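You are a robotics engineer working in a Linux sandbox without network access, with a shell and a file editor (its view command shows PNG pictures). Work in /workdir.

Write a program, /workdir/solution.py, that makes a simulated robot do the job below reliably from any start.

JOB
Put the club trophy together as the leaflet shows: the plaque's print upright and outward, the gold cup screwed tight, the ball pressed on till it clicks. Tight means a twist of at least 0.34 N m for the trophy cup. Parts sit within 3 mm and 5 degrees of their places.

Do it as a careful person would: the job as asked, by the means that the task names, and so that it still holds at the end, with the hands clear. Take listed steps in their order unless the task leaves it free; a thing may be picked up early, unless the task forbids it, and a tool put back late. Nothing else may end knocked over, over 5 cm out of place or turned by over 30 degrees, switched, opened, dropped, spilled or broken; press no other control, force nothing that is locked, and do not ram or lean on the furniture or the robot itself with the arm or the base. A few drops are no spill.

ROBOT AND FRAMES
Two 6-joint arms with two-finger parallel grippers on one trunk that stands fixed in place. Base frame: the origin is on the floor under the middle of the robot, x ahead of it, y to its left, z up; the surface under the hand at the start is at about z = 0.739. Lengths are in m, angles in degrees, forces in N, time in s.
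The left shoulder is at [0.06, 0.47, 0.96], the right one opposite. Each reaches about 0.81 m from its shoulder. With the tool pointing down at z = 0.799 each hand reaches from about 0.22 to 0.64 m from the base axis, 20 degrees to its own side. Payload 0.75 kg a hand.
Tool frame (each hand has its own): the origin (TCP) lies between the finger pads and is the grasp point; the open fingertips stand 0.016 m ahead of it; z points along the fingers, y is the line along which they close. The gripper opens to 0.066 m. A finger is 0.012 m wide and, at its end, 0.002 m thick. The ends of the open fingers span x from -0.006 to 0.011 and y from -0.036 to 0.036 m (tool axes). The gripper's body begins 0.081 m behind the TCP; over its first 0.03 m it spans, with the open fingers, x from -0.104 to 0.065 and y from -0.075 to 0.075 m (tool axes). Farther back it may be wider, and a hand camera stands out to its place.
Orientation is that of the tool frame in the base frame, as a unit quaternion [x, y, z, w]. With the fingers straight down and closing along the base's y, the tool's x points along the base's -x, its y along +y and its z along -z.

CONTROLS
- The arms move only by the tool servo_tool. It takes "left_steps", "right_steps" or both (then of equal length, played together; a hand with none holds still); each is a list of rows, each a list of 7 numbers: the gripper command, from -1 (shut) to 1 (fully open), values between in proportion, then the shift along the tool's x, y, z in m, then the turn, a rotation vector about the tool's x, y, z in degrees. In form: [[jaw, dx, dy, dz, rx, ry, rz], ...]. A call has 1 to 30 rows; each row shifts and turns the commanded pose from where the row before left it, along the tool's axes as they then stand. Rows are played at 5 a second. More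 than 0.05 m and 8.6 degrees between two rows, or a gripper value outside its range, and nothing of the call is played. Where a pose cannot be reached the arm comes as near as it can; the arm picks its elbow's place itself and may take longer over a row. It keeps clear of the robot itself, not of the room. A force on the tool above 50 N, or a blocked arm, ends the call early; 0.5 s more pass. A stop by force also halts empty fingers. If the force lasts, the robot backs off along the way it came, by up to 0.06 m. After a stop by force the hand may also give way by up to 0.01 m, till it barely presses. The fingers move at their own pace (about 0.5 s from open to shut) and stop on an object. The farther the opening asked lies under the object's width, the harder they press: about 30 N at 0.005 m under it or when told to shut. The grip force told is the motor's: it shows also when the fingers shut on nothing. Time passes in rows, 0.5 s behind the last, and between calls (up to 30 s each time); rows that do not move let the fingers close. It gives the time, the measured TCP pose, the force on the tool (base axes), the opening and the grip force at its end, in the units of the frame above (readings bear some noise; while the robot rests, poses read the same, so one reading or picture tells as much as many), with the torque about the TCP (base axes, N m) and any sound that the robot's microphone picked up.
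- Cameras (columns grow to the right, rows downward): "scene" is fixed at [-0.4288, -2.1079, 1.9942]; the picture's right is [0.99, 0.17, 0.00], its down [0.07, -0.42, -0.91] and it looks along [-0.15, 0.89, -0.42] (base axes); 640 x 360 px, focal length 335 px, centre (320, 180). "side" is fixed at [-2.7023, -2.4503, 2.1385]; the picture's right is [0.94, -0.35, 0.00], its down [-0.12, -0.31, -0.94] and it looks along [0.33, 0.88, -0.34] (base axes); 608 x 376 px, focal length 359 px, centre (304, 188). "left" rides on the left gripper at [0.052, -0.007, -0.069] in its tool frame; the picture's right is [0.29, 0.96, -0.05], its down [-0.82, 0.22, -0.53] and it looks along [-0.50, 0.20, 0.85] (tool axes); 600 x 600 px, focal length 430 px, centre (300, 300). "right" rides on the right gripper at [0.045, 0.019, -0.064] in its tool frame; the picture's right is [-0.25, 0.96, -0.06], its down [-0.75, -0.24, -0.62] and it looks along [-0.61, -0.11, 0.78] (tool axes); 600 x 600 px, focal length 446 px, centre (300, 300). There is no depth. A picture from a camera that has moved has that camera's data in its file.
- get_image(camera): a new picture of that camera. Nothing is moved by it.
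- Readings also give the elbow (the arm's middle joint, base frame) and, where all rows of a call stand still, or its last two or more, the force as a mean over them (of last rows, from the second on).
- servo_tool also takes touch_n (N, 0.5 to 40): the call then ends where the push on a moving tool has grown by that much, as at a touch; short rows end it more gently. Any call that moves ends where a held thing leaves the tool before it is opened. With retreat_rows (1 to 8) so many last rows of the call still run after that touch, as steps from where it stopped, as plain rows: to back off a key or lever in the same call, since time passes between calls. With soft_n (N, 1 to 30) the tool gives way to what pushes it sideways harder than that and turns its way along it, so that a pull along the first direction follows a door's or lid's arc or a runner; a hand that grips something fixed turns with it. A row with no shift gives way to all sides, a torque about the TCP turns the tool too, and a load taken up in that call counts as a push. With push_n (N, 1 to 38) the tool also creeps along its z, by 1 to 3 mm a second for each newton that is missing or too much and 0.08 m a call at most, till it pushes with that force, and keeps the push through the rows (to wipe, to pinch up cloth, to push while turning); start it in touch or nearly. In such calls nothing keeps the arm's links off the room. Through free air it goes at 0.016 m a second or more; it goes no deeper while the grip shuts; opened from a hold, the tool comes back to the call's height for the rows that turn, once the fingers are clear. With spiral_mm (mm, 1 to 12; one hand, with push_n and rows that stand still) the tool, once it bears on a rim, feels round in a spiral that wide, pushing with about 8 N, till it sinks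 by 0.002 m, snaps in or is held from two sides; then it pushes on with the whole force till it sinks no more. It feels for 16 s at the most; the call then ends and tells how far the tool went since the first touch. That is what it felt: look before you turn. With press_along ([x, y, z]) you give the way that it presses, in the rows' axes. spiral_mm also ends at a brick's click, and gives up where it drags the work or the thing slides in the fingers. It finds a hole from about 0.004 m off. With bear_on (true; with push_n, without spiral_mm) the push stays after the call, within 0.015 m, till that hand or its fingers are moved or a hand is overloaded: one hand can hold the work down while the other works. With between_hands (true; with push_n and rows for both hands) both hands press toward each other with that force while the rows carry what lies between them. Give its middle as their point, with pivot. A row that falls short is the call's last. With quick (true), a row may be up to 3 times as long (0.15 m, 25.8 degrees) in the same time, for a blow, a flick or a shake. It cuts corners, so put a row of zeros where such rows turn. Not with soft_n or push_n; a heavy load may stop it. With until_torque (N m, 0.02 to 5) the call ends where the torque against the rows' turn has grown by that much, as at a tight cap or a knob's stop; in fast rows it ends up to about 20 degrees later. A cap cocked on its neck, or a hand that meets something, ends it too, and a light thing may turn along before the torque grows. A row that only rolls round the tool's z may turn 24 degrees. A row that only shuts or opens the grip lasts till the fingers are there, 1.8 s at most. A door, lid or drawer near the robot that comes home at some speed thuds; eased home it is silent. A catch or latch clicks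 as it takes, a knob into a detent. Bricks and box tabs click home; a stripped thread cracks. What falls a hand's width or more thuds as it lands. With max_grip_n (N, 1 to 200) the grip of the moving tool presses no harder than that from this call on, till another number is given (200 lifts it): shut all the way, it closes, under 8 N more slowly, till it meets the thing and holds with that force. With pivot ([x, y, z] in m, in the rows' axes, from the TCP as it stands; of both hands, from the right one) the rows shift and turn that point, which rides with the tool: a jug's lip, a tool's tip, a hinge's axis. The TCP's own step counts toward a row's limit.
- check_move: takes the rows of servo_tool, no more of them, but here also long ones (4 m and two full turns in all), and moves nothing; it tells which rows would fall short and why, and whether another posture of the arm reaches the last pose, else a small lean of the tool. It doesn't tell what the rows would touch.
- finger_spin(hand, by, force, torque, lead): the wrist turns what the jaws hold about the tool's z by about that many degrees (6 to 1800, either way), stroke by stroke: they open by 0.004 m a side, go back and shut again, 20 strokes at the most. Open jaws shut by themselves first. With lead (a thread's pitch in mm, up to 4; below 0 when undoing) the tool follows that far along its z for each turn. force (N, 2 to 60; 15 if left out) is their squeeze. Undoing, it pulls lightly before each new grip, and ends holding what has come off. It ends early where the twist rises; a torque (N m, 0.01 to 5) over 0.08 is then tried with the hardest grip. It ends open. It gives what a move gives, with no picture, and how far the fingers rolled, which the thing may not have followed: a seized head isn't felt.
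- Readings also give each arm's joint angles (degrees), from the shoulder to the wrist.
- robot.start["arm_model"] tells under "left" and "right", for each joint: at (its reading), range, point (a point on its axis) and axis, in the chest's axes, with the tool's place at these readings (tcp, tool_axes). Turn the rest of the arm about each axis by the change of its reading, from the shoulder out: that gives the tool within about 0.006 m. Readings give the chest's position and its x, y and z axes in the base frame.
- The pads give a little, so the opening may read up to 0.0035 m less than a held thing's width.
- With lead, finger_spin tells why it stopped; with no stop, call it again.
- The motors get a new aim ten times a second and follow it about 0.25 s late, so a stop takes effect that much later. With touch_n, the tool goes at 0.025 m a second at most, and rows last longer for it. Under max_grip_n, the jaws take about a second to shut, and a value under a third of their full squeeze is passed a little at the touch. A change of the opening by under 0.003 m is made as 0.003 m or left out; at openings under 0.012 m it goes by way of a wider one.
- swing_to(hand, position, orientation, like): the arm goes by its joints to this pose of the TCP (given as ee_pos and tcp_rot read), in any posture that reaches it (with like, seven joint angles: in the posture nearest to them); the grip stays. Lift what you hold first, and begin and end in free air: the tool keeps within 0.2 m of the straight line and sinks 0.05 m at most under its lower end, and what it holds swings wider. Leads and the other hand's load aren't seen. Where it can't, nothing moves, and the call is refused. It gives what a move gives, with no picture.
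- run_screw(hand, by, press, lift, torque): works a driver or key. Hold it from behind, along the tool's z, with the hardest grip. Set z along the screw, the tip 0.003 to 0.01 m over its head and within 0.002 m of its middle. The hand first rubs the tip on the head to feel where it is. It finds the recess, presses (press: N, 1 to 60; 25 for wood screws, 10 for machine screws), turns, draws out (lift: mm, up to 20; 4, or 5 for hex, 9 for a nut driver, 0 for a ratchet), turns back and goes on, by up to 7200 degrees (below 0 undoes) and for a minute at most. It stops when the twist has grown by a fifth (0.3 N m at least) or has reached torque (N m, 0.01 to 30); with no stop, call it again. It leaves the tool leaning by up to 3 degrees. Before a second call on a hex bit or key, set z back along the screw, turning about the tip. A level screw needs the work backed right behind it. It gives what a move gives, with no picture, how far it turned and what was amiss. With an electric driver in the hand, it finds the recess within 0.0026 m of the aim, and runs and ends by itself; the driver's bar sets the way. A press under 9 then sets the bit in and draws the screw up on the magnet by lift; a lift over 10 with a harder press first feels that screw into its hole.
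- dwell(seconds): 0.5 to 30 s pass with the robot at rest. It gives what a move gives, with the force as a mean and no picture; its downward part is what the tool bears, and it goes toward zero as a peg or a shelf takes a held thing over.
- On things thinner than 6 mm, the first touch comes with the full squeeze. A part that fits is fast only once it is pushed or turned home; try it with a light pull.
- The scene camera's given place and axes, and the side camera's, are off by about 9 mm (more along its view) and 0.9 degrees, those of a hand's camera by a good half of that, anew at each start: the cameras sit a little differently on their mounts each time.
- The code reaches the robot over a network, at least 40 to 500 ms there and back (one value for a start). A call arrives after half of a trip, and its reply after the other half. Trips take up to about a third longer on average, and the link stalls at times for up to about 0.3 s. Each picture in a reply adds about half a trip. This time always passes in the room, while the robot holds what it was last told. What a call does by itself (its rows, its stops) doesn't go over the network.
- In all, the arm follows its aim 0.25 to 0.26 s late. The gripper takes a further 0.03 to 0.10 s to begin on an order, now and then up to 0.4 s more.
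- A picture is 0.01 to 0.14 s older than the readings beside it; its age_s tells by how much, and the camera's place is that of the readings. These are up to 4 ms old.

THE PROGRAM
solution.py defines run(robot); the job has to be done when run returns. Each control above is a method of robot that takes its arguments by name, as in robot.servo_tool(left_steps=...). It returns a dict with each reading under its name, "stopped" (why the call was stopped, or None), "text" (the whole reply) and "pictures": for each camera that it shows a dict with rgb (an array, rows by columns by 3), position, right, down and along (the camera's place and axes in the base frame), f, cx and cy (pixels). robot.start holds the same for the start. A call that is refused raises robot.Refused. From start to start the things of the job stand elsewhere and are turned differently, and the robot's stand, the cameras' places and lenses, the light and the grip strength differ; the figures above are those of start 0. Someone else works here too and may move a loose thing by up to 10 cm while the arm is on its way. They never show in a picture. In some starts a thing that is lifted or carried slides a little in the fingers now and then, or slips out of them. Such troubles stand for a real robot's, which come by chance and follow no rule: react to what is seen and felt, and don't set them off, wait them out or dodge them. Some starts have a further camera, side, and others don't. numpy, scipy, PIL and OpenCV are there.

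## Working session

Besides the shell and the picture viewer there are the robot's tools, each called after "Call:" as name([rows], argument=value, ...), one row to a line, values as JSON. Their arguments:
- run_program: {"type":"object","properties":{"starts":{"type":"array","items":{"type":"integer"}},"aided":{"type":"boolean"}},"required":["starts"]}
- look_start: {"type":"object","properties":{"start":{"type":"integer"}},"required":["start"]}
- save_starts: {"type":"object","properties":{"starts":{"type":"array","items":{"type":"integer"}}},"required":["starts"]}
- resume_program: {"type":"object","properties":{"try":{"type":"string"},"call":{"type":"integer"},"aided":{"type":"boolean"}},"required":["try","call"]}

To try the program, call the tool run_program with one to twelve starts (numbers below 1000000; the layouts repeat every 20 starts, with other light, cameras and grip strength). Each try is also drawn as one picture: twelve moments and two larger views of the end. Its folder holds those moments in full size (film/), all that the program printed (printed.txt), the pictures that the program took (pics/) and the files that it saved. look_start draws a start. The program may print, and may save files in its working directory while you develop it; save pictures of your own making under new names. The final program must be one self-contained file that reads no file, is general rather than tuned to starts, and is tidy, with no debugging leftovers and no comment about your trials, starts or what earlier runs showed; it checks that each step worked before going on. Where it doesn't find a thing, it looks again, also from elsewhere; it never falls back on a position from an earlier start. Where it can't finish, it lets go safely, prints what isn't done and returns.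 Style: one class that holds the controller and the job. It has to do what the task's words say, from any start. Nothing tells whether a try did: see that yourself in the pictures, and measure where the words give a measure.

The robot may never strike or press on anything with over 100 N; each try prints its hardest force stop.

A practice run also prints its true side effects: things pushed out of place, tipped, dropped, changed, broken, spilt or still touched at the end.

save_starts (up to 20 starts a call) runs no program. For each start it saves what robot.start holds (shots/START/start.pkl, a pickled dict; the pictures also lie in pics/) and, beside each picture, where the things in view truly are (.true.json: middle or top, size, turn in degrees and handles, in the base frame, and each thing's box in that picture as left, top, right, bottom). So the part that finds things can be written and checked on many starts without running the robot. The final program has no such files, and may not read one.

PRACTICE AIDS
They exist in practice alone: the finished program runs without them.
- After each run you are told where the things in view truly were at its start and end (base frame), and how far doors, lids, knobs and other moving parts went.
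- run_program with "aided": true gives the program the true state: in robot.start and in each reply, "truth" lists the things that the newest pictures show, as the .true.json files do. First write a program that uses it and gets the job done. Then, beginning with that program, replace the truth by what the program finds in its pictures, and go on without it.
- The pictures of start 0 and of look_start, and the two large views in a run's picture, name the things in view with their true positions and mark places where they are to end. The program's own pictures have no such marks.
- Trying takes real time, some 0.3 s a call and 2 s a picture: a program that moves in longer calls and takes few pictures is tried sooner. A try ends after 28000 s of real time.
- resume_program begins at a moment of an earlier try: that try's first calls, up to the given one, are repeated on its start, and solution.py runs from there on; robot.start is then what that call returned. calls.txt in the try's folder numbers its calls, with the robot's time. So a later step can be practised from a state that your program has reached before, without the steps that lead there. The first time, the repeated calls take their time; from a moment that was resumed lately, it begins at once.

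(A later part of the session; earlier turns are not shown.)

```bash
cd /workdir && cat src/c_parts.py src/a_geom.py src/e_arm.py
```

```text
# ---------------------------------------------------------------- the kit
# Nominal sizes in mm. The kit's true size is one factor that is estimated along with the poses.

BLOCK_TOP, BLOCK_FRONT, ROD_Y, ROD_TOP = 39.4, -57.7, -14.1, 123.0
ROD_WIDTH = 6 * MM
SOCKETS = (shift(-36.7, 28.1, 67.6) @ about_y(22), shift(36.7, 46.2, 67.6) @ about_y(-22))


def base_shape():
    rod, front = shift(y=ROD_Y), BLOCK_FRONT - 9.5
    pieces = [
        box((-64.7, 64.7), (BLOCK_FRONT, -BLOCK_FRONT), (0, BLOCK_TOP), foot=0.4,
            spots=[("stone", (x, y, BLOCK_TOP), EZ) for x in (-55, -25, 25, 55) for y in (-48, -15, 15)]),
        lathe([(12.2, BLOCK_TOP), (10.7, 46.7)], [(0, 1.5), (1, 1.5)], spots=[("mirror", 7, 46.7, 0, 1)], frame=rod),
        lathe([(2.9, 46.7), (2.9, ROD_TOP - 1), (1.9, ROD_TOP)], [(2, 1)], frame=rod),
        box((-42, 42), (front, BLOCK_FRONT), (1.9, 5), weight=0.7)]
    pieces += [lathe([(8.35, -27), (8.35, 0)], [(1, 2)], [(5.3, -1.4, -0.7, 0.7)],
                     [("gold", 8.35, -12, 1, 0), ("mirror", 6.5, 0, 0, 1)], socket, weight=2) for socket in SOCKETS]
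    for side in (-1, 1):
        pieces.append(box(sorted((36.8 * side, 44.8 * side)), (front, front + 1.2), (1.9, 39.2),
                          spots=[("gold", (40 * side, front, z), -EY) for z in (12, 30)]))
        pieces.append(box(sorted((40.9 * side, 44.8 * side)), (front + 0.4, BLOCK_FRONT), (1.9, 39.2),
                          spots=[("mirror", (42.5 * side, front + 4.5, 39.2), EZ)]))
    return shape(pieces)


def column_shape():
    return shape([lathe([(20, 0.7), (20, 3.5), (19.8, 8), (19.8, 52), (20, 56.5), (19.8, 60), (19.3, 60.6)],
                        [(0, 0.4), (1, 1), (2, 1.5), (3, 1.5), (4, 1.5), (5, 1)],
                        [(13.2, 58.5, -0.7, 0.7), (14.5, 60.6, 0, 1)],
                        [("blue", 20, 20, 1, 0), ("blue", 20, 42, 1, 0), ("blue", 16.5, 60, 0, 1), ("dark", 7, 58, 0, 1)])])


def disc_shape():
    return shape([lathe([(27, 1), (27, 10.8), (25.6, 12.2)], [(0, 0.4), (1, 1)], [(3.4, 10.5, -0.7, 0.7), (5, 12.2, 0, 1)],
                        [("pale", 12, 12, 0, 1), ("pale", 22, 12, 0, 1), ("dark", 1, 10.5, 0, 1)])])


def cup_shape():
    return shape([
        lathe([(7.1, 23), (12.7, 26), (20.8, 33), (24.3, 42), (25.3, 51), (26, 60.3)], [(5, 1)],
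              [(4.3, 58.7, -0.7, 0.7), (5.7, 60.3, 0, 1)],
              [("mirror", 12, 60, 0, 1), ("mirror", 22, 60, 0, 1), ("gold", 24, 44, 1, -0.2)]),
        lathe([(7.1, 12.8), (7.1, 23)]),
        lathe([(17.9, 0), (17.9, 3.6), (7.1, 12.8)], [(0, 1), (1, 0.7)], spots=[("gold", 13, 7, 0.7, 0.7)])])


def peg_piece():
    return lathe([(2.8, -27.9), (3.85, -26.8), (3.85, -16.6)], [(0, 2), (2, 1)], weight=3,
                 spots=[("mirror", 3.85, -20, 1, 0), ("mirror", 3.85, -25, 1, 0), ("mirror", 1.5, -27.9, 0, -1)])


def plaque_shape(faces=(("mirror", -1), ("dark", 1))):
    spots = [(colour, (x, 2 * side, z), side * EY) for colour, side in faces for x in (-32, -22, 22, 32) for z in (8, 28, 40)]
    return shape([box((-40, 40), (-2, 2), (0, 50), spots=spots)])


def cue_shape():
    return shape([lathe([(3.4, 0), (4.65, 1.3), (4.6, 69.3), (4.55, 73.4), (3, 162), (2.9, 168), (2.85, 170)],
                        [(0, 2), (2, 3), (3, 2), (4, 2), (5, 2), (6, 3)],
                        spots=[("dark", 4.6, 45, 1, 0), ("dark", 4.6, 62, 1, 0), ("wood", 4.2, 95, 1, 0),
                               ("wood", 3.6, 130, 1, 0), ("blue", 1, 170, 0, 1)])])


def stand_shape(filled=False):
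    pieces = [box((-30, 30), (-30, 30), (0, 4.2), foot=0.5,
                  spots=[("wood", (x, y, 4.2), EZ) for x in (-22, 0, 22) for y in (-24, 24)])]
    pieces += [box((-30, 30), sorted((3.1 * side, 16.3 * side)), (4.2, 20.2), foot=0.3,
                   spots=[("wood", (x, 10 * side, 20.2), EZ) for x in (-22, 0, 22)]) for side in (-1, 1)]
    return shape(pieces + [box((-40, 40), (-2, 2), (4.5, 54.5))] * filled)


def rack_shape():
    holes = [lathe([(5.6, 0), (5.6, 1)], holes=[(5.6, 27.7, 0, 1)], frame=shift(x)).edges for x in (-55, 0, 55)]
    return shape([box((-85, 85), (-22.5, 22.5), (0, 27.7), foot=0.5, lines=holes,
                      spots=[("wood", (x, side * y, z), n) for x in (-75, -28, 28, 75) for side in (-1, 1)
                             for y, z, n in ((14, 27.7, EZ), (22.5, 17, side * EY))])])


def finger_piece(side, gap, back, front, **options):
    """A length of finger between two sections, each given as (z, lowest x, highest x, inner y, outer y)."""
    return block([[[(s[i], side * (gap / MM / 2 + s[j]), s[0]) for s in (back, front)] for j in (3, 4)] for i in (1, 2)],
                 **options)


def fingertip_shape(gap):
    return shape([finger_piece(side, gap, (-15, -15.5, 13.2, 3.3, 15.4), (16.2, -4.5, 5.6, 0.1, 1.8), foot=0,
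                               spots=[("dark", (x, side * gap / MM / 2, z), -side * EY) for x, z in ((0, 10), (0, 3), (7, -8))])
                  for side in (-1, 1)], crease=0)


def gripper_shape(gap, whole):
    """What hides things: the fingers, a little enlarged, and if whole also the rest of the hand."""
    pieces = [finger_piece(side, gap, (-60, -33, 25.5, 6.5, 37), (17, -5.3, 6.3, -0.6, 2.4)) for side in (-1, 1)]
    if whole:
        pieces += [box((-30, 30), (-75, 75), (-112, -62)), box((-104, 65), (-28, 28), (-135, -81)),
                   box((35, 65), (-28, 28), (-81, -55)), box((-32, 32), (-32, 32), (-230, -110))]
    return shape(pieces)


def turned(step, *postures, arc=360):
    """The postures, each at every step of degrees about the vertical."""
    return np.concatenate([about_z(np.arange(0, arc, step)) @ scaled(p, MM) for p in postures or [pose()]])


def holds(width, tilt, places, copies=(pose(),), frame=pose(), price=0):
    """Grips across width at each of the places (x and z on the part, z on the fingers). The tool points along the
    frame's -z or leans from it by up to tilt; copies are the symmetries of the part that give further grips."""
    rows = list(itertools.product(enumerate(places), range(-tilt, tilt + 1, 10), copies))
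    return Record(width=width * MM, pads=np.array([place[2] for (_, place), _, _ in rows]) * MM,
                  poses=np.array([T @ shift(x * MM, 0, z * MM) @ frame @ about_y(180 + lean) for (_, (x, z, _)), lean, T in rows]),
                  prices=np.array([price + 0.2 * rank + (lean / 55) ** 2 for (rank, _), lean, _ in rows]))


def kind(form, colours, rests=None, fallen=None, support=0.55, grips=(), tumbles=0, doubt=0.0):
    """One of the colours shows on the thing. A true fit reaches support, and doubt more in a search. rests and fallen
    are its poses on a table; so many tumbles stand for all the ways in which it may come to lie on other things."""
    turns = pose(Rotation.random(tumbles + 1, np.random.default_rng(0)).as_matrix()) @ shift(*-form.middle)
    return Record(form=form, colours=[BINS + COLOURS.index(c) for c in colours.split()], rests=rests, fallen=fallen,
                  tumbled=shift(z=np.geomspace(0.015, 0.13, tumbles + 1)) @ turns, support=support, doubt=doubt, grips=grips)


def seat(host, T, depth, tolerance, tip=0, proud=0):
    """A part belongs at T in host. Its end at z = tip enters depth before that and must be aimed within tolerance.
    Until it is screwed or pressed home, it stands proud by so much."""
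    return Record(host=host, pose=scaled(T, MM), depth=depth * MM, tolerance=tolerance * MM, tip=tip * MM, proud=proud * MM)


UPRIGHT = pose()[None]
GLOBE, PEG, BLANK = shape([globe(17, "red")], sphere=17), shape([peg_piece()]), plaque_shape(faces=())
BACK_TO_FRONT, UPSIDE_DOWN = about_z(180), shift(z=50 * MM) @ about_y(180)
FLIPS = pose(), BACK_TO_FRONT, UPSIDE_DOWN, UPSIDE_DOWN @ BACK_TO_FRONT
COLUMN_ENDS = np.array([pose(), shift(z=61 * MM) @ about_y(180)])
CUP_ON_SIDE, BALL_RESTS = shift(-30, 0, 17.7) @ about_y(81), shift(z=17) @ about_y(np.array([70, 100, 135]))
CUE = kind(cue_shape(), "wood", None, turned(6, shift(-85, 0, 4.7) @ about_y(90.5)), 0.5,
           [holds(7, 90, [(0, 152, 8), (0, 130, 8), (0, 108, 8), (0, 145, 14), (0, 105, 14), (0, 70, 14)])], 500)
KINDS = {
    "ball": kind(shape([globe(17, "red"), peg_piece()], sphere=17), "red", shift(z=17 * MM)[None],
                 grips=[holds(34, 180, [(0, 0, 8)]), holds(34, 180, [(0, 0, 8)], about_x(np.array([-22, 22])), price=1),
                        holds(34, 110, [(0, 0, 8)], about_x(np.array([-46, 46])), price=2),
                        holds(41, 170, [(0, 0, 8)], about_x(np.array([-66, -46, 46, 66])), price=8)], tumbles=5),
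    "column": kind(column_shape(), "blue", UPRIGHT, turned(12, shift(-30, 0, 20) @ about_y(90), arc=180), 0.46,
                   [holds(40, 90, [(0, 42, 7), (0, 50, 7)])], 400),
    "cup": kind(cup_shape(), "gold", UPRIGHT, np.r_[turned(12, CUP_ON_SIDE), turned(360, shift(z=60.3) @ about_y(180))],
                grips=[holds(51, 150, [(0, 52, 8), (0, 47, 10)])], tumbles=500),
    "disc": kind(disc_shape(), "pale", UPRIGHT, None, 0.5, [holds(54, 50, [(0, 7, 11), (0, 8.5, 12)])], 300),
    "rack": kind(rack_shape(), "wood", turned(6, about_z(180), arc=180)),
    "base": kind(base_shape(), "gold", turned(8), support=0.48),
    "stand": kind(stand_shape(), "wood", turned(8, about_z(180), arc=180), support=0.5),
    "plaque": kind(plaque_shape(), "mirror dark", turned(8, shift(z=2.3)),
                   turned(8, shift(0, -25, 2) @ about_x(-90), shift(0, 25, 2) @ about_x(90), arc=180),
                   grips=[holds(4, 60, [(0, 43, 10), (-28, 43, 10), (28, 43, 10)], FLIPS),
                          holds(50, 50, [(22, 25, 15), (-22, 25, 15), (22, 25, 18), (-22, 25, 18)], FLIPS, about_x(90))],
                   tumbles=700, doubt=0.13),
    "first cue": CUE,
    "second cue": CUE}
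RACK_HOLES = "rack", [shift(x, 0, 5) for x in (-55, 0, 55)]
HOLDERS = {"plaque": ("stand", [shift(z=4.5)]), "first cue": RACK_HOLES, "second cue": RACK_HOLES}

# How a part may be set down to be taken anew. The other parts are passed from hand to hand.
RELAYS = dict(column=UPRIGHT, disc=UPRIGHT, cup=np.r_[UPRIGHT, turned(60, CUP_ON_SIDE)], ball=turned(60, *BALL_RESTS))

# The steps of the leaflet, in its order.
SEATS = {
    "plaque": seat("base", shift(0, BLOCK_FRONT - 5, 5), 34.2, 0.5),
    "column": seat("base", shift(0, ROD_Y, BLOCK_TOP), 7.3, 1.0),
    "disc": seat("base", shift(0, ROD_Y, BLOCK_TOP + 60), 23.6, 0.7),
    "cup": seat("base", shift(0, ROD_Y, BLOCK_TOP + 72), 11.6, 0.6, proud=4.6),
    "ball": seat("cup", shift(z=77.2), 11, 0.7, tip=-27.9, proud=1.6),
    "first cue": seat("base", SOCKETS[0] @ shift(z=-25), 25, 0.7),
    "second cue": seat("base", SOCKETS[1] @ shift(z=-25), 25, 0.7)}

# The cup is tight at 0.34 N m; the wrist's friction reads as twist too, so these readings are asked for.
ENOUGH_TWIST, AMPLE_TWIST = 0.5, 0.74

# What a new grip is worth against awkward postures, and how many moves a step may take.
DETOUR, PATIENCE = 7.0, 24

# Leaflets lean behind and beside the rack, and other work lies beyond them: the arms keep out of there.
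BACKDROP = shape([block([[[(x, y, 0), (x, y + 65, 280)] for y in (80, 600)] for x in (-900, -240)]),
                  block([[[(x, y, 0), (x, y + 85, 280)] for y in (92, 600)] for x in (-240, 900)]),
                  block([[[(x, y, 0), (x + 50, y, 280)] for y in (-35, 600)] for x in (195, 900)]),
                  box((330, 900), (-300, 0), (0, 80))])
TABLE_EDGE = -0.25

# Where the left hand surveys the table from (x, y, heading, lean); the right one mirrors it.
STATIONS = np.array([(0.38, 0.40, 65, 10), (0.25, 0.18, 0, 5), (0.31, 0.06, 25, -5), (0.3, 0.04, -90, 15), (0.36, 0.17, -60, 0)])
import copy
import itertools
from types import SimpleNamespace as Record

import cv2
import numpy as np
from numpy.linalg import inv, norm
from scipy.linalg import block_diag
from scipy.spatial import ConvexHull
from scipy.spatial.distance import cdist
from scipy.spatial.transform import Rotation

MM = 1e-3
DEG = np.pi / 180
EX, EY, EZ = np.eye(3)


# ---------------------------------------------------------------- poses
# A pose is a 4 x 4 matrix. Most of these functions also take and give stacks of poses.

def pose(R=np.eye(3), p=(0, 0, 0)):
    T = np.zeros(np.broadcast_shapes(np.shape(R)[:-2], np.shape(p)[:-1]) + (4, 4))
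    T[..., :3, :3], T[..., :3, 3], T[..., 3, 3] = R, p, 1
    return T


def shift(x=0.0, y=0.0, z=0.0):
    return pose(p=np.stack(np.broadcast_arrays(x, y, z), -1))


def turn(axis, a):
    i, j = (axis + 1) % 3, (axis + 2) % 3
    T = np.zeros(np.shape(a) + (4, 4)) + np.eye(4)
    T[..., i, i], T[..., i, j], T[..., j, i], T[..., j, j] = np.cos(a), -np.sin(a), np.sin(a), np.cos(a)
    return T


def about_x(degrees):
    return turn(0, np.radians(degrees))


def about_y(degrees):
    return turn(1, np.radians(degrees))


def about_z(degrees):
    return turn(2, np.radians(degrees))


def scaled(T, factor):
    return pose(T[..., :3, :3], T[..., :3, 3] * factor)


def apply(T, points):
    moved = np.asarray(points) @ np.swapaxes(T[..., :3, :3], -1, -2)
    return moved + (T[..., :3, 3] if np.ndim(points) == 1 else T[..., None, :3, 3])


def unit(v):
    return v / (norm(v, axis=-1, keepdims=True) + 1e-12)


def ramp(x, zero, one):
    return np.clip((x - zero) / (one - zero), 0, 1)


def rot(vector):
    return cv2.Rodrigues(np.array(vector, float))[0]


def rot_between(a, b):
    """The smallest rotation that takes the unit vector a to b."""
    axis = np.cross(a, b)
    return rot(unit(axis) * np.arctan2(norm(axis), a @ b))


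def angle(a, b):
    return np.arccos(np.clip(unit(a) @ unit(b), -1, 1))


def nudged(T, step):
    """T shifted by step[:3] and turned about its own origin by step[3:], in its parent's axes. Vectors just add."""
    return T + step if T.ndim == 1 else pose(rot(step[3:]) @ T[:3, :3], T[:3, 3] + step[:3])


def offset(A, B):
    """The step that nudges B to A."""
    if A.ndim == 1:
        return A - B
    return np.concatenate([A[:3, 3] - B[:3, 3], cv2.Rodrigues(A[:3, :3] @ B[:3, :3].T)[0][:, 0]])


def spread(mm, degrees):
    """The covariance of a pose, from one or three deviations for its place and for its turn."""
    return np.diag(np.r_[np.ones(3) * mm * MM, np.ones(3) * degrees * DEG] ** 2)
# ---------------------------------------------------------------- the arms

HANDS = ("left", "right")
OTHER = dict(left="right", right="left")
SENSE = dict(left=-1, right=1)
SHOULDER = dict(left=shift(0.06, 0.47, 0.96), right=shift(0.06, -0.47, 0.96))
UPPER_ARM, FOREARM, WRIST = shift(0.06, 0, 0.3), shift(z=0.3), shift(z=0.1998)
LOWEST = np.radians([-170, -98, 20, -172, 8, -172])
HIGHEST = np.radians([170, 69, 172, 172, 124, 172])
COMFORT = np.radians([20, 10, 35, 25, 18, 25])
PLAY = spread(0.7, 0.15)
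TRIM = np.radians([0.15, 0.6, 0.4, 0.2, 0.3, 0.2])
STIFFNESS = np.array([185, 190, 360, 55, 120, 13])
TOUCH = np.zeros(3)
FULL_GAP = 0.066
PADS = shift(z=0.009)
DECK = shape([box((-400, 187), (-700, 700), (600, 837))])


def links(hand, q):
    """The poses of the forearm and of the tool at the joint angles q."""
    s = SENSE[hand]
    forearm = SHOULDER[hand] @ turn(2, s * q[..., 0]) @ turn(1, q[..., 1]) @ UPPER_ARM @ turn(1, q[..., 2])
    return forearm, forearm @ FOREARM @ turn(2, s * q[..., 3]) @ turn(1, q[..., 4]) @ turn(2, s * q[..., 5]) @ WRIST


def forward(hand, q):
    return links(hand, q)[1]


def inverse(hand, T):
    """The joint angles for a tool pose; NaN where the arm is too short."""
    s = SENSE[hand]
    x, y, z = np.moveaxis((inv(SHOULDER[hand]) @ T @ inv(WRIST))[..., :3, 3], -1, 0)
    upper, fore, crank = norm(UPPER_ARM[:3, 3]), FOREARM[2, 3], np.arctan2(UPPER_ARM[0, 3], UPPER_ARM[2, 3])
    cos = (x * x + y * y + z * z - upper ** 2 - fore ** 2) / (2 * upper * fore)
    bend = np.arccos(np.where(np.abs(cos) <= 1, cos, np.nan))
    heading = np.arctan2(y, x)
    lean = np.arctan2(np.hypot(x, y), z) - np.arctan2(fore * np.sin(bend), upper + fore * cos)
    W = turn(1, -lean - bend) @ turn(2, -heading) @ T
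    return np.stack([s * heading, lean - crank, bend + crank, s * np.arctan2(W[..., 1, 2], W[..., 0, 2]),
                     np.arccos(np.clip(W[..., 2, 2], -1, 1)), s * np.arctan2(W[..., 2, 1], -W[..., 2, 0])], -1)


def derivative(function, q):
    here = function(q)
    return np.array([offset(function(q + step), here) for step in 1e-4 * np.eye(6)]).T / 1e-4


def read_joints(hand, reply):
    """The joint angles of a reply, sharpened by its finer reading of the tool's pose."""
    q = np.radians(np.delete(reply[hand + "_joint angles"], 2))
    read = pose(Rotation.from_quat(reply[hand + "_tcp_rot"]).as_matrix(), reply[hand + "_ee_pos"])
    J = derivative(lambda angles: forward(hand, angles), q)
    return q + J.T @ np.linalg.solve(J @ J.T + np.diag([0.004] * 3 + [1] * 3), offset(read, forward(hand, q)))


def camera_pose(picture):
    axes = np.c_[picture["right"], picture["down"], picture["along"]]
    return pose(Rotation.from_matrix(axes).as_matrix(), picture["position"])


def strain(q):
    """How awkward a posture is: 0 well inside the joints' ranges, infinite outside."""
    spare = np.minimum(q - LOWEST, HIGHEST - q)
    return np.where((spare > 0).all(-1), ramp(spare, COMFORT, 0) ** 2 @ (2, 2, 5, 2, 2, 2), np.inf)


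def cheapest(costs, complaint):
    """The hand and the index of the least cost, from a row of costs for each hand."""
    if not np.isfinite(costs).any():
        raise RuntimeError(complaint)
    row, index = np.unravel_index(np.argmin(costs), np.shape(costs))
    return HANDS[row], index


def hand_spheres(gap, eye):
    """Spheres (x, y, z, radius) that fill a hand with its camera at eye."""
    finger = [(x, y, z, r) for xs, y, z, r in (
        ((-3, 1, 5), 1.3, 13.5, 2.8), ((-5, 1, 7), 3.3, 7, 4), ((-6, 6), 5.5, -1, 5.5), ((-8, 7), 8.5, -12, 8),
        ((-10, 8), 12.5, -27, 12), ((-10, 8), 18, -46, 17), ((0,), 24, -68, 24)) for x in xs]
    spheres = [(x, side * (gap / MM / 2 + y), z, r) for side in (-1, 1) for x, y, z, r in finger]
    spheres += [(0, y, -95, 32) for y in (-55, -20, 20, 55)]
    spheres += [(-50, 0, -110, 34), (-82, 0, -108, 34), (*eye / MM, 23), (42, eye[1] / MM, -98, 28),
                (0, 0, -135, 44), (0, 0, -170, 40), (0, 0, -200, 46)]
    return np.array(spheres) * MM


def resample(hand, corners, stride, twist):
    """A path through joint postures in steps of at most stride (m) and twist (rad) of the tool."""
    path = []
    for a, b in zip(corners, corners[1:]):
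        T = forward(hand, np.linspace(a, b, 5))
        moves = norm(np.reshape([offset(B, A) for A, B in zip(T, T[1:])], (4, 2, 3)), axis=2)
        count = max(4 * (moves / (stride, twist)).max(), np.abs(b - a).max() / twist)
        path.extend(np.linspace(a, b, int(count) + 2)[1:])
```

```bash
cd /workdir && cat dev/plan.py dev/ed.py dev/drop.py dev/full.py dev/rec.py; ls /tmp/tight_*; sed -n 1,147p src/b_shapes.py | grep -n "^def \|\"\"\"" 
```

```text
# plan.py out state... : top views of believed states
exec(open('/workdir/dev/off.py').read())
def loadstate(p):
    b=TrophyBuilder.__new__(TrophyBuilder);b.__dict__.update(pickle.load(open(p if '/' in p else '/tmp/dry%s.pkl'%p,'rb')));return b
def plan(b,label=''):
    im=np.full((330,640,3),255,np.uint8);P=lambda p:np.int32(np.c_[320-np.array(p)[:,1]*620,330-(np.array(p)[:,0]-.12)*620])
    cv2.fillPoly(im,[P([(0,-1),(.187,-1),(.187,1),(0,1)])],(200,200,200))
    B=inv(b.bench)
    cv2.polylines(im,[P(apply(B,[(-.713,.5,0),(-.713,-.25,0),(.6,-.25,0)]))],0,(0,150,0),1)
    cv2.polylines(im,[P(apply(B,[(-.9,.08,0),(.195,.08,0),(.195,-.035,0),(.6,-.035,0)]))],0,(150,0,150),1)
    for n in b.things():
        f=b.footprint(n);cv2.polylines(im,[P(f[ConvexHull(f).vertices])],1,dict(ball=(0,0,255),column=(255,0,0),cup=(0,170,220)).get(n,(0,0,0)),1)
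    cv2.putText(im,label,(5,20),0,.6,(0,0,0));return im
if __name__=='__main__':
    ims=[plan(loadstate(p),p[-28:]) for p in sys.argv[1:]]
    if len(ims)%2: ims.append(ims[0]*0)
    cv2.imwrite('/tmp/m.png',np.vstack([np.hstack(ims[i:i+2]) for i in range(0,len(ims),2)]))
import glob
def sub(a,b):
    hits=[f for f in glob.glob('/workdir/src/*.py') if a in open(f).read()]
    assert len(hits)==1 and open(hits[0]).read().count(a)==1,(hits,a[:70])
    s=open(hits[0]).read();open(hits[0],'w').write(s.replace(a,b))
def method(name,text):
    """replace a whole def"""
    import re
    for f in glob.glob('/workdir/src/*.py'):
        s=open(f).read();m=re.search(r'^( *)def %s\('%name,s,re.M)
        if m:
            e=re.compile(r'\n\n+(?= {0,%d}\S)'%len(m.group(1))).search(s,m.end())
            end=e.start() if e else len(s.rstrip('\n'))
            open(f,'w').write(s[:m.start()]+text.strip('\n')+s[end:] if text else s[:m.start()]+(s[e.end():] if e else ''));return
    raise KeyError(name)
# practice only: let go of each part once in mid-carry
_g=np.random.default_rng(START);DROPS=set(globals().get('ONLY',SEATS))
def _travel(s,hand,T):
    n=s.held(hand)
    if n not in DROPS or not s.done: return TrophyBuilder.travel(s,hand,T)
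    DROPS.discard(n)
    def follow(h,path,force=None):
        del s.follow
        k=max(int(len(path)*_g.uniform(.1,.9)),1);s.follow(h,path[:k]);p=s.middle(n)
        s.set_jaws(h,min(s.gap(h)+.008,FULL_GAP));s.set_jaws(h,0)
        log(s.robot.n,'== DROP',n,p.round(3)*1e3,'gap %.1f'%(s.gap(h)/MM))
        if not s.grasped(h): s.lose(n)
        s.follow(h,path[k-1:])
    s.follow=follow
    try: TrophyBuilder.travel(s,hand,T)
    finally: s.__dict__.pop('follow',None)
Dev.travel=_travel
def run(robot):
    b=Dev(Recorder(robot));b.build();log('== END',b.done);keep(b,'end')
import pickle,time,traceback,os
np.set_printoptions(precision=2,suppress=True,linewidth=220)
cv2.setNumThreads(1)
LOG=open('log.txt','w')
def log(*a): print(*a,file=LOG,flush=True)
class Recorder:
    def __init__(s,robot):
        s.r=robot;s.start=robot.start;s.Refused=robot.Refused;s.n=0;s.f=open('replies.pkl','wb');s.save('start',{},s.start);s.truth={}
    def save(s,name,kw,r):
        r=dict(r);r['pictures']={c:{k:v for k,v in p.items() if k!='rgb'} for c,p in r['pictures'].items()}
        pickle.dump((name,kw,r),s.f);s.f.flush()
    def __getattr__(s,name):
        def call(**kw):
            r=getattr(s.r,name)(**kw);s.n+=1;s.save(name,kw,r)
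            extra=[l for l in r['text'].split('\n') if l and not l.startswith(('t:','left_','right_','chest','head','left joints','right joints','stops so far'))]
            if extra and name!='get_image': log('  >>',s.n,name,str(extra)[:230])
            return r
        return call
def fmt(d): return '[%s | %s]'%(' '.join('%.1f'%x for x in d[:3]/MM),' '.join('%.1f'%x for x in d[3:]/DEG))
class Dev(TrophyBuilder):
    fits=[]
    def rel(s,n):
        T=inv(s.goal(n))@s.place(n);d=offset(T,pose())
        if n!='plaque': d[3:]=np.cross(EZ,T[:3,2])
        d[:2]=apply(T,SEATS[n].tip*s.size*EZ)[:2]
        return fmt(d)
    def look(s,hand,*names):
        s.txt='';v=super().look(hand,*names);n=s.held('left') or s.held('right')
        log(s.robot.n,'look',hand,s.txt,(n+' '+s.rel(n)) if n in SEATS and SEATS[n].host in s.parent else '');return v
    def measure(s,view,name,stale=False,doubt=0):
        global LAST
        LAST=[];s.uns=0;a=s.in_view(view,s.place(name));r=super().measure(view,name,stale,doubt);b=s.in_view(view,s.place(name))
        if r and not stale:
            f=max([f for f in LAST if f],key=merit,default=None);m=s.forms[name].middle
            s.txt=getattr(s,'txt','')+' %s(%.1f s%.2f d%.1f%s)'%(name[:3],r,f.support if f else 0,norm(apply(a,m)-apply(b,m))/MM,'!'*(s.uns-1))
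            if f: pickle.dump((s.robot.n,name,r,imaged(view,f.samples,f.pose)[0].astype('f4'),f.supports.astype('f2'),f.support,f.colours),FITS);FITS.flush()
        return r
    def unsettle(s,*a): s.uns=getattr(s,'uns',0)+1;return super().unsettle(*a)
    def settle(s,hand,T,tip,tol):
        n=s.robot.n;e=lambda:fmt(offset(inv(T@tip)@s.tool(hand)@tip,pose()));a=e();super().settle(hand,T,tip,tol)
        if s.robot.n>n: log(s.robot.n,' settle',s.robot.n-n,a,'->',e())
    def glide(s,hand,T,*a,**k):
        super().glide(hand,T,*a,**k);n=s.held(hand)
        log(s.robot.n,' glide',fmt(offset(s.tool(hand),T)),'F',s.reply[hand+'_contact_force'],'gap %.1f'%(s.gap(hand)/MM),s.rel(n) if n in SEATS and SEATS[n].host in s.parent else '')
FITS=open('fits.pkl','wb');LAST=[];_locate=locate
def locate(*a,**k):
    f=_locate(*a,**k);LAST.append(f);return f
def _wrap(m):
    def f(s,*a,**k):
        x=[v for v in a if isinstance(v,str)]
        if m=='pick': x+=[a[1].hand,'cost %.1f tilt %.0f'%(s.handling(a[1].hand,a[0],s.place(a[0]),a[1].grip[None],a[1].width)[0][0],angle(a[1].grip[:3,2],-EZ)/DEG),(a[1].grip@PADS)[:3,3].round(3)*1e3,'at',s.middle(a[0]).round(3)*1e3,'up %.2f'%s.place(a[0])[2,2]]
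        if m=='drag': x+=[s.rod()[:2,3],s.site]
        log(s.robot.n,'==',m,*x,'t %.0f cpu %.0f'%(s.reply['t'],time.process_time()))
        try: r=getattr(TrophyBuilder,m)(s,*a,**k)
        except Exception as e:
            if not hasattr(e,'told'): log(s.robot.n,'XX',m,repr(e),'<',*[f.name for f in traceback.extract_tb(e.__traceback__)[2:] if f.name!='f']);e.told=1
            raise
        if m=='seated': log(s.robot.n,'== seated?',a[0],r,s.rel(a[0]))
        if m=='identify': log(s.robot.n,'== found?',a[0],s.parent.get(a[0]),*([s.middle(a[0]).round(3)*1e3,s.place(a[0])[:3,2]] if s.known(a[0]) else []))
        return r
    return f
for _m in 'survey identify find_peg pick insert release put_down screw press drag hand_over show_print read_print seated'.split():
    if hasattr(TrophyBuilder,_m): setattr(Dev,_m,_wrap(_m))
def _twist(s,h):
    t=TrophyBuilder.twist(s,h);t>.15 and log(s.robot.n,' twist %.2f q6 %.1f'%(t,s.joints[h][5]/DEG),s.reply[h+'_contact_force'],'z %.1f'%(s.tool(h)[2,3]/MM));return t
Dev.twist=_twist
def _adv(s,n):
    keep(s,str(s.robot.n))
    try: TrophyBuilder.advance(s,n)
    except (KeyError,IndexError) as e: log(traceback.format_exc());raise ValueError(e)
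    except Exception as e:
        if not hasattr(e,'told'): log(s.robot.n,'XX',repr(e),'<',*[f.name for f in traceback.extract_tb(e.__traceback__)[2:] if f.name!='f'])
        raise
Dev.advance=_adv
_let=lettering
def lettering(*a):
    r=_let(*a);log('== lettering',r);return r
START=int(os.getcwd().split('start')[-1].split('_')[0])
def seed(robot):
    import sys;sys.path.insert(0,'/workdir/dev');src=open('/workdir/dev/replay.py').read();exec(src[src.index('def true_world'):],globals())
    b=Dev(Recorder(robot))
    for h in HANDS: b.photograph(h,robot.start['pictures'][h]);b.anchor(h)
    s,tz,W=true_world(START)
    b.assume(lambda:np.array([b.size-s,b.table-tz]),[.01,.002])
    for n in KINDS:
        b.suppose(n,W[n],spread((3,3,1.5),(.3,.3,1)))
        if KINDS[n].rests is not None: b.assume_resting(n,KINDS[n].rests[0])
    if b.place('rack')[0,1]<0: b.state['rack']=b.state['rack']@about_z(180)
    b.forms['ball']=GLOBE
    for h in HANDS: b.park(h)
    return b
def keep(b,tag):
    pickle.dump({k:v for k,v in b.__dict__.items() if k!='robot'},open('state_%s.pkl'%tag,'wb'))
def revive(robot,run,tag):
    b=Dev.__new__(Dev);b.__dict__.update(pickle.load(open('/workdir/runs/%s_start%d/state_%s.pkl'%(run,START,tag),'rb')));b.robot=Recorder(robot);return b
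/tmp/tight_20pla.pkl
/tmp/tight_22pla.pkl
/tmp/tight_25col.pkl
/tmp/tight_25sec.pkl
/tmp/tight_29sec.pkl
/tmp/tight_32pla.pkl
/tmp/tight_32sec.pkl
/tmp/tight_34pla.pkl
/tmp/tight_35pla.pkl
10:def line(a, b, n1, n2, weight=1.0):
18:def block(corners, weight=1.0, foot=1.0, spots=(), lines=()):
19:    """A six-faced solid; corners[i][j][k] lies on the low or high side in x, y and z."""
36:def box(xs, ys, zs, **options):
40:def lathe(profile, rings=(), holes=(), spots=(), frame=np.eye(4), weight=1.0):
41:    """A turned solid. profile: (r, z) from the foot up; rings: (index, weight) of its visible circles;
42:    holes: (r, z, normal r, normal z) of circles at a bore; spots: (colour, r, z, normal r, normal z)."""
71:def directions(n):
72:    """n directions spread evenly over the sphere."""
78:def globe(radius, colour):
83:def shape(pieces, sphere=0.0, crease=0.6):
101:def outline(form, eye):
102:    """All candidate outline samples of a shape seen from eye: points, tangents, lengths, weights, pieces.
103:    The weight of a sample that faces away is zero."""
126:def hidden(form, eye, points, own=None, margin=-0.3 * MM):
127:    """Which points the shape, grown by margin, hides from eye. A point's own piece does not count."""
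141:def distance_to(form, points, reach):
142:    """How far the points lie outside the shape; exact only up to about reach."""
```

```bash
cd /workdir && python dev/plan.py /tmp/tight_{20,22,34,35,32}pla.pkl /tmp/tight_25col.pkl && echo ok && sed -n 78,147p src/b_shapes.py
```

```text
ok
def globe(radius, colour):
    return Record(edges=np.zeros((0, 14)), walls=np.zeros((0, 11)), hull=radius * directions(60),
                  spots=[(colour, radius * d, d) for d in directions(24)])


def shape(pieces, sphere=0.0, crease=0.6):
    edges, walls = np.vstack([p.edges for p in pieces]), np.vstack([p.walls for p in pieces])
    edges[:, [0, 1, 2, 12]] *= MM
    walls[:, [0, 1, 2, 6, 9]] *= MM
    spots = [(i, *spot) for i, p in enumerate(pieces) for spot in p.spots]
    corners = np.vstack([p.hull for p in pieces]) * MM
    middle, half = (corners.min(0) + corners.max(0)) / 2, np.ptp(corners, axis=0) / 2
    return Record(
        edges=edges, walls=walls, sphere=sphere * MM, crease=crease, corners=corners, middle=middle, half=half,
        radius=norm(corners - middle, axis=1).max(),
        edge_piece=np.repeat(range(len(pieces)), [len(p.edges) for p in pieces]),
        wall_piece=np.repeat(range(len(pieces)), [len(p.walls) for p in pieces]),
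        spot_piece=np.array([s[0] for s in spots], int), spot_colour=np.array([COLOURS.index(s[1]) for s in spots], int),
        spots=np.array([s[2] for s in spots]).reshape(-1, 3) * MM,
        spot_normals=np.array([s[3] for s in spots]).reshape(-1, 3),
        planes=[np.unique(ConvexHull(p.hull * MM).equations.round(6), axis=0) for p in pieces])


def outline(form, eye):
    """All candidate outline samples of a shape seen from eye: points, tangents, lengths, weights, pieces.
    The weight of a sample that faces away is zero."""
    e, w = form.edges, form.walls
    sight = unit(eye - e[:, :3])
    f1, f2 = (sight * e[:, 6:9]).sum(1), (sight * e[:, 9:12]).sum(1)
    crease = np.where(np.minimum(f1, f2) > 0, form.crease, 1.0)
    parts = [(e[:, :3], e[:, 3:6], e[:, 12], e[:, 13] * crease * (np.maximum(f1, f2) > 0.03), form.edge_piece)]
    axis, r, nr, nz = w[:, 3:6], w[:, 6:7], w[:, 7:8], w[:, 8:9]
    height = ((eye - w[:, :3]) * axis).sum(1, keepdims=True)
    out = eye - w[:, :3] - height * axis
    cos = (nr * r - nz * height) / (nr * norm(out, axis=1, keepdims=True) + 1e-9)
    sin = np.sqrt(np.clip(1 - cos * cos, 0, 1))
    for side in (-1, 1):
        radial = cos * unit(out) + side * sin * np.cross(axis, unit(out))
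        parts.append((w[:, :3] + r * radial, nr * axis - nz * radial, w[:, 9] / np.maximum(sin[:, 0], 0.3),
                      w[:, 10] * (sin[:, 0] > 0.1), form.wall_piece))
    if form.sphere:
        a, k = np.arange(160) * np.pi / 80, form.sphere / norm(eye)
        radial = np.c_[np.cos(a), np.sin(a), 0 * a] @ rot_between(EZ, unit(eye)).T
        parts.append((form.sphere * (k * unit(eye) + np.sqrt(max(1 - k * k, 0)) * radial), np.cross(unit(eye), radial),
                      np.full(160, form.sphere * np.pi / 80), np.ones(160), np.zeros(160, int)))
    return [np.concatenate(column) for column in zip(*parts)]


def hidden(form, eye, points, own=None, margin=-0.3 * MM):
    """Which points the shape, grown by margin, hides from eye. A point's own piece does not count."""
    result = np.zeros(len(points), bool)
    rays = points - eye
    for i, planes in enumerate(form.planes):
        start = planes[:, :3] @ eye + planes[:, 3] - margin
        rate = rays @ planes[:, :3].T + 1e-12
        cross = -start / rate
        enter = np.where(rate < 0, cross, 0).max(1)
        leave = np.where(rate > 0, cross, 1).min(1)
        hit = np.maximum(enter, 0) < np.minimum(leave, 1)
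        result |= hit if own is None else hit & (own != i)
    return result


def distance_to(form, points, reach):
    """How far the points lie outside the shape; exact only up to about reach."""
    result = np.max([np.abs(points[..., i] - form.middle[i]) - form.half[i] for i in range(3)], axis=0)
    near = result < reach
    columns = points[near].T
    result[near] = np.min([(p[:, :3] @ columns + p[:, 3:]).max(0) for p in form.planes], axis=0)
    return result
```

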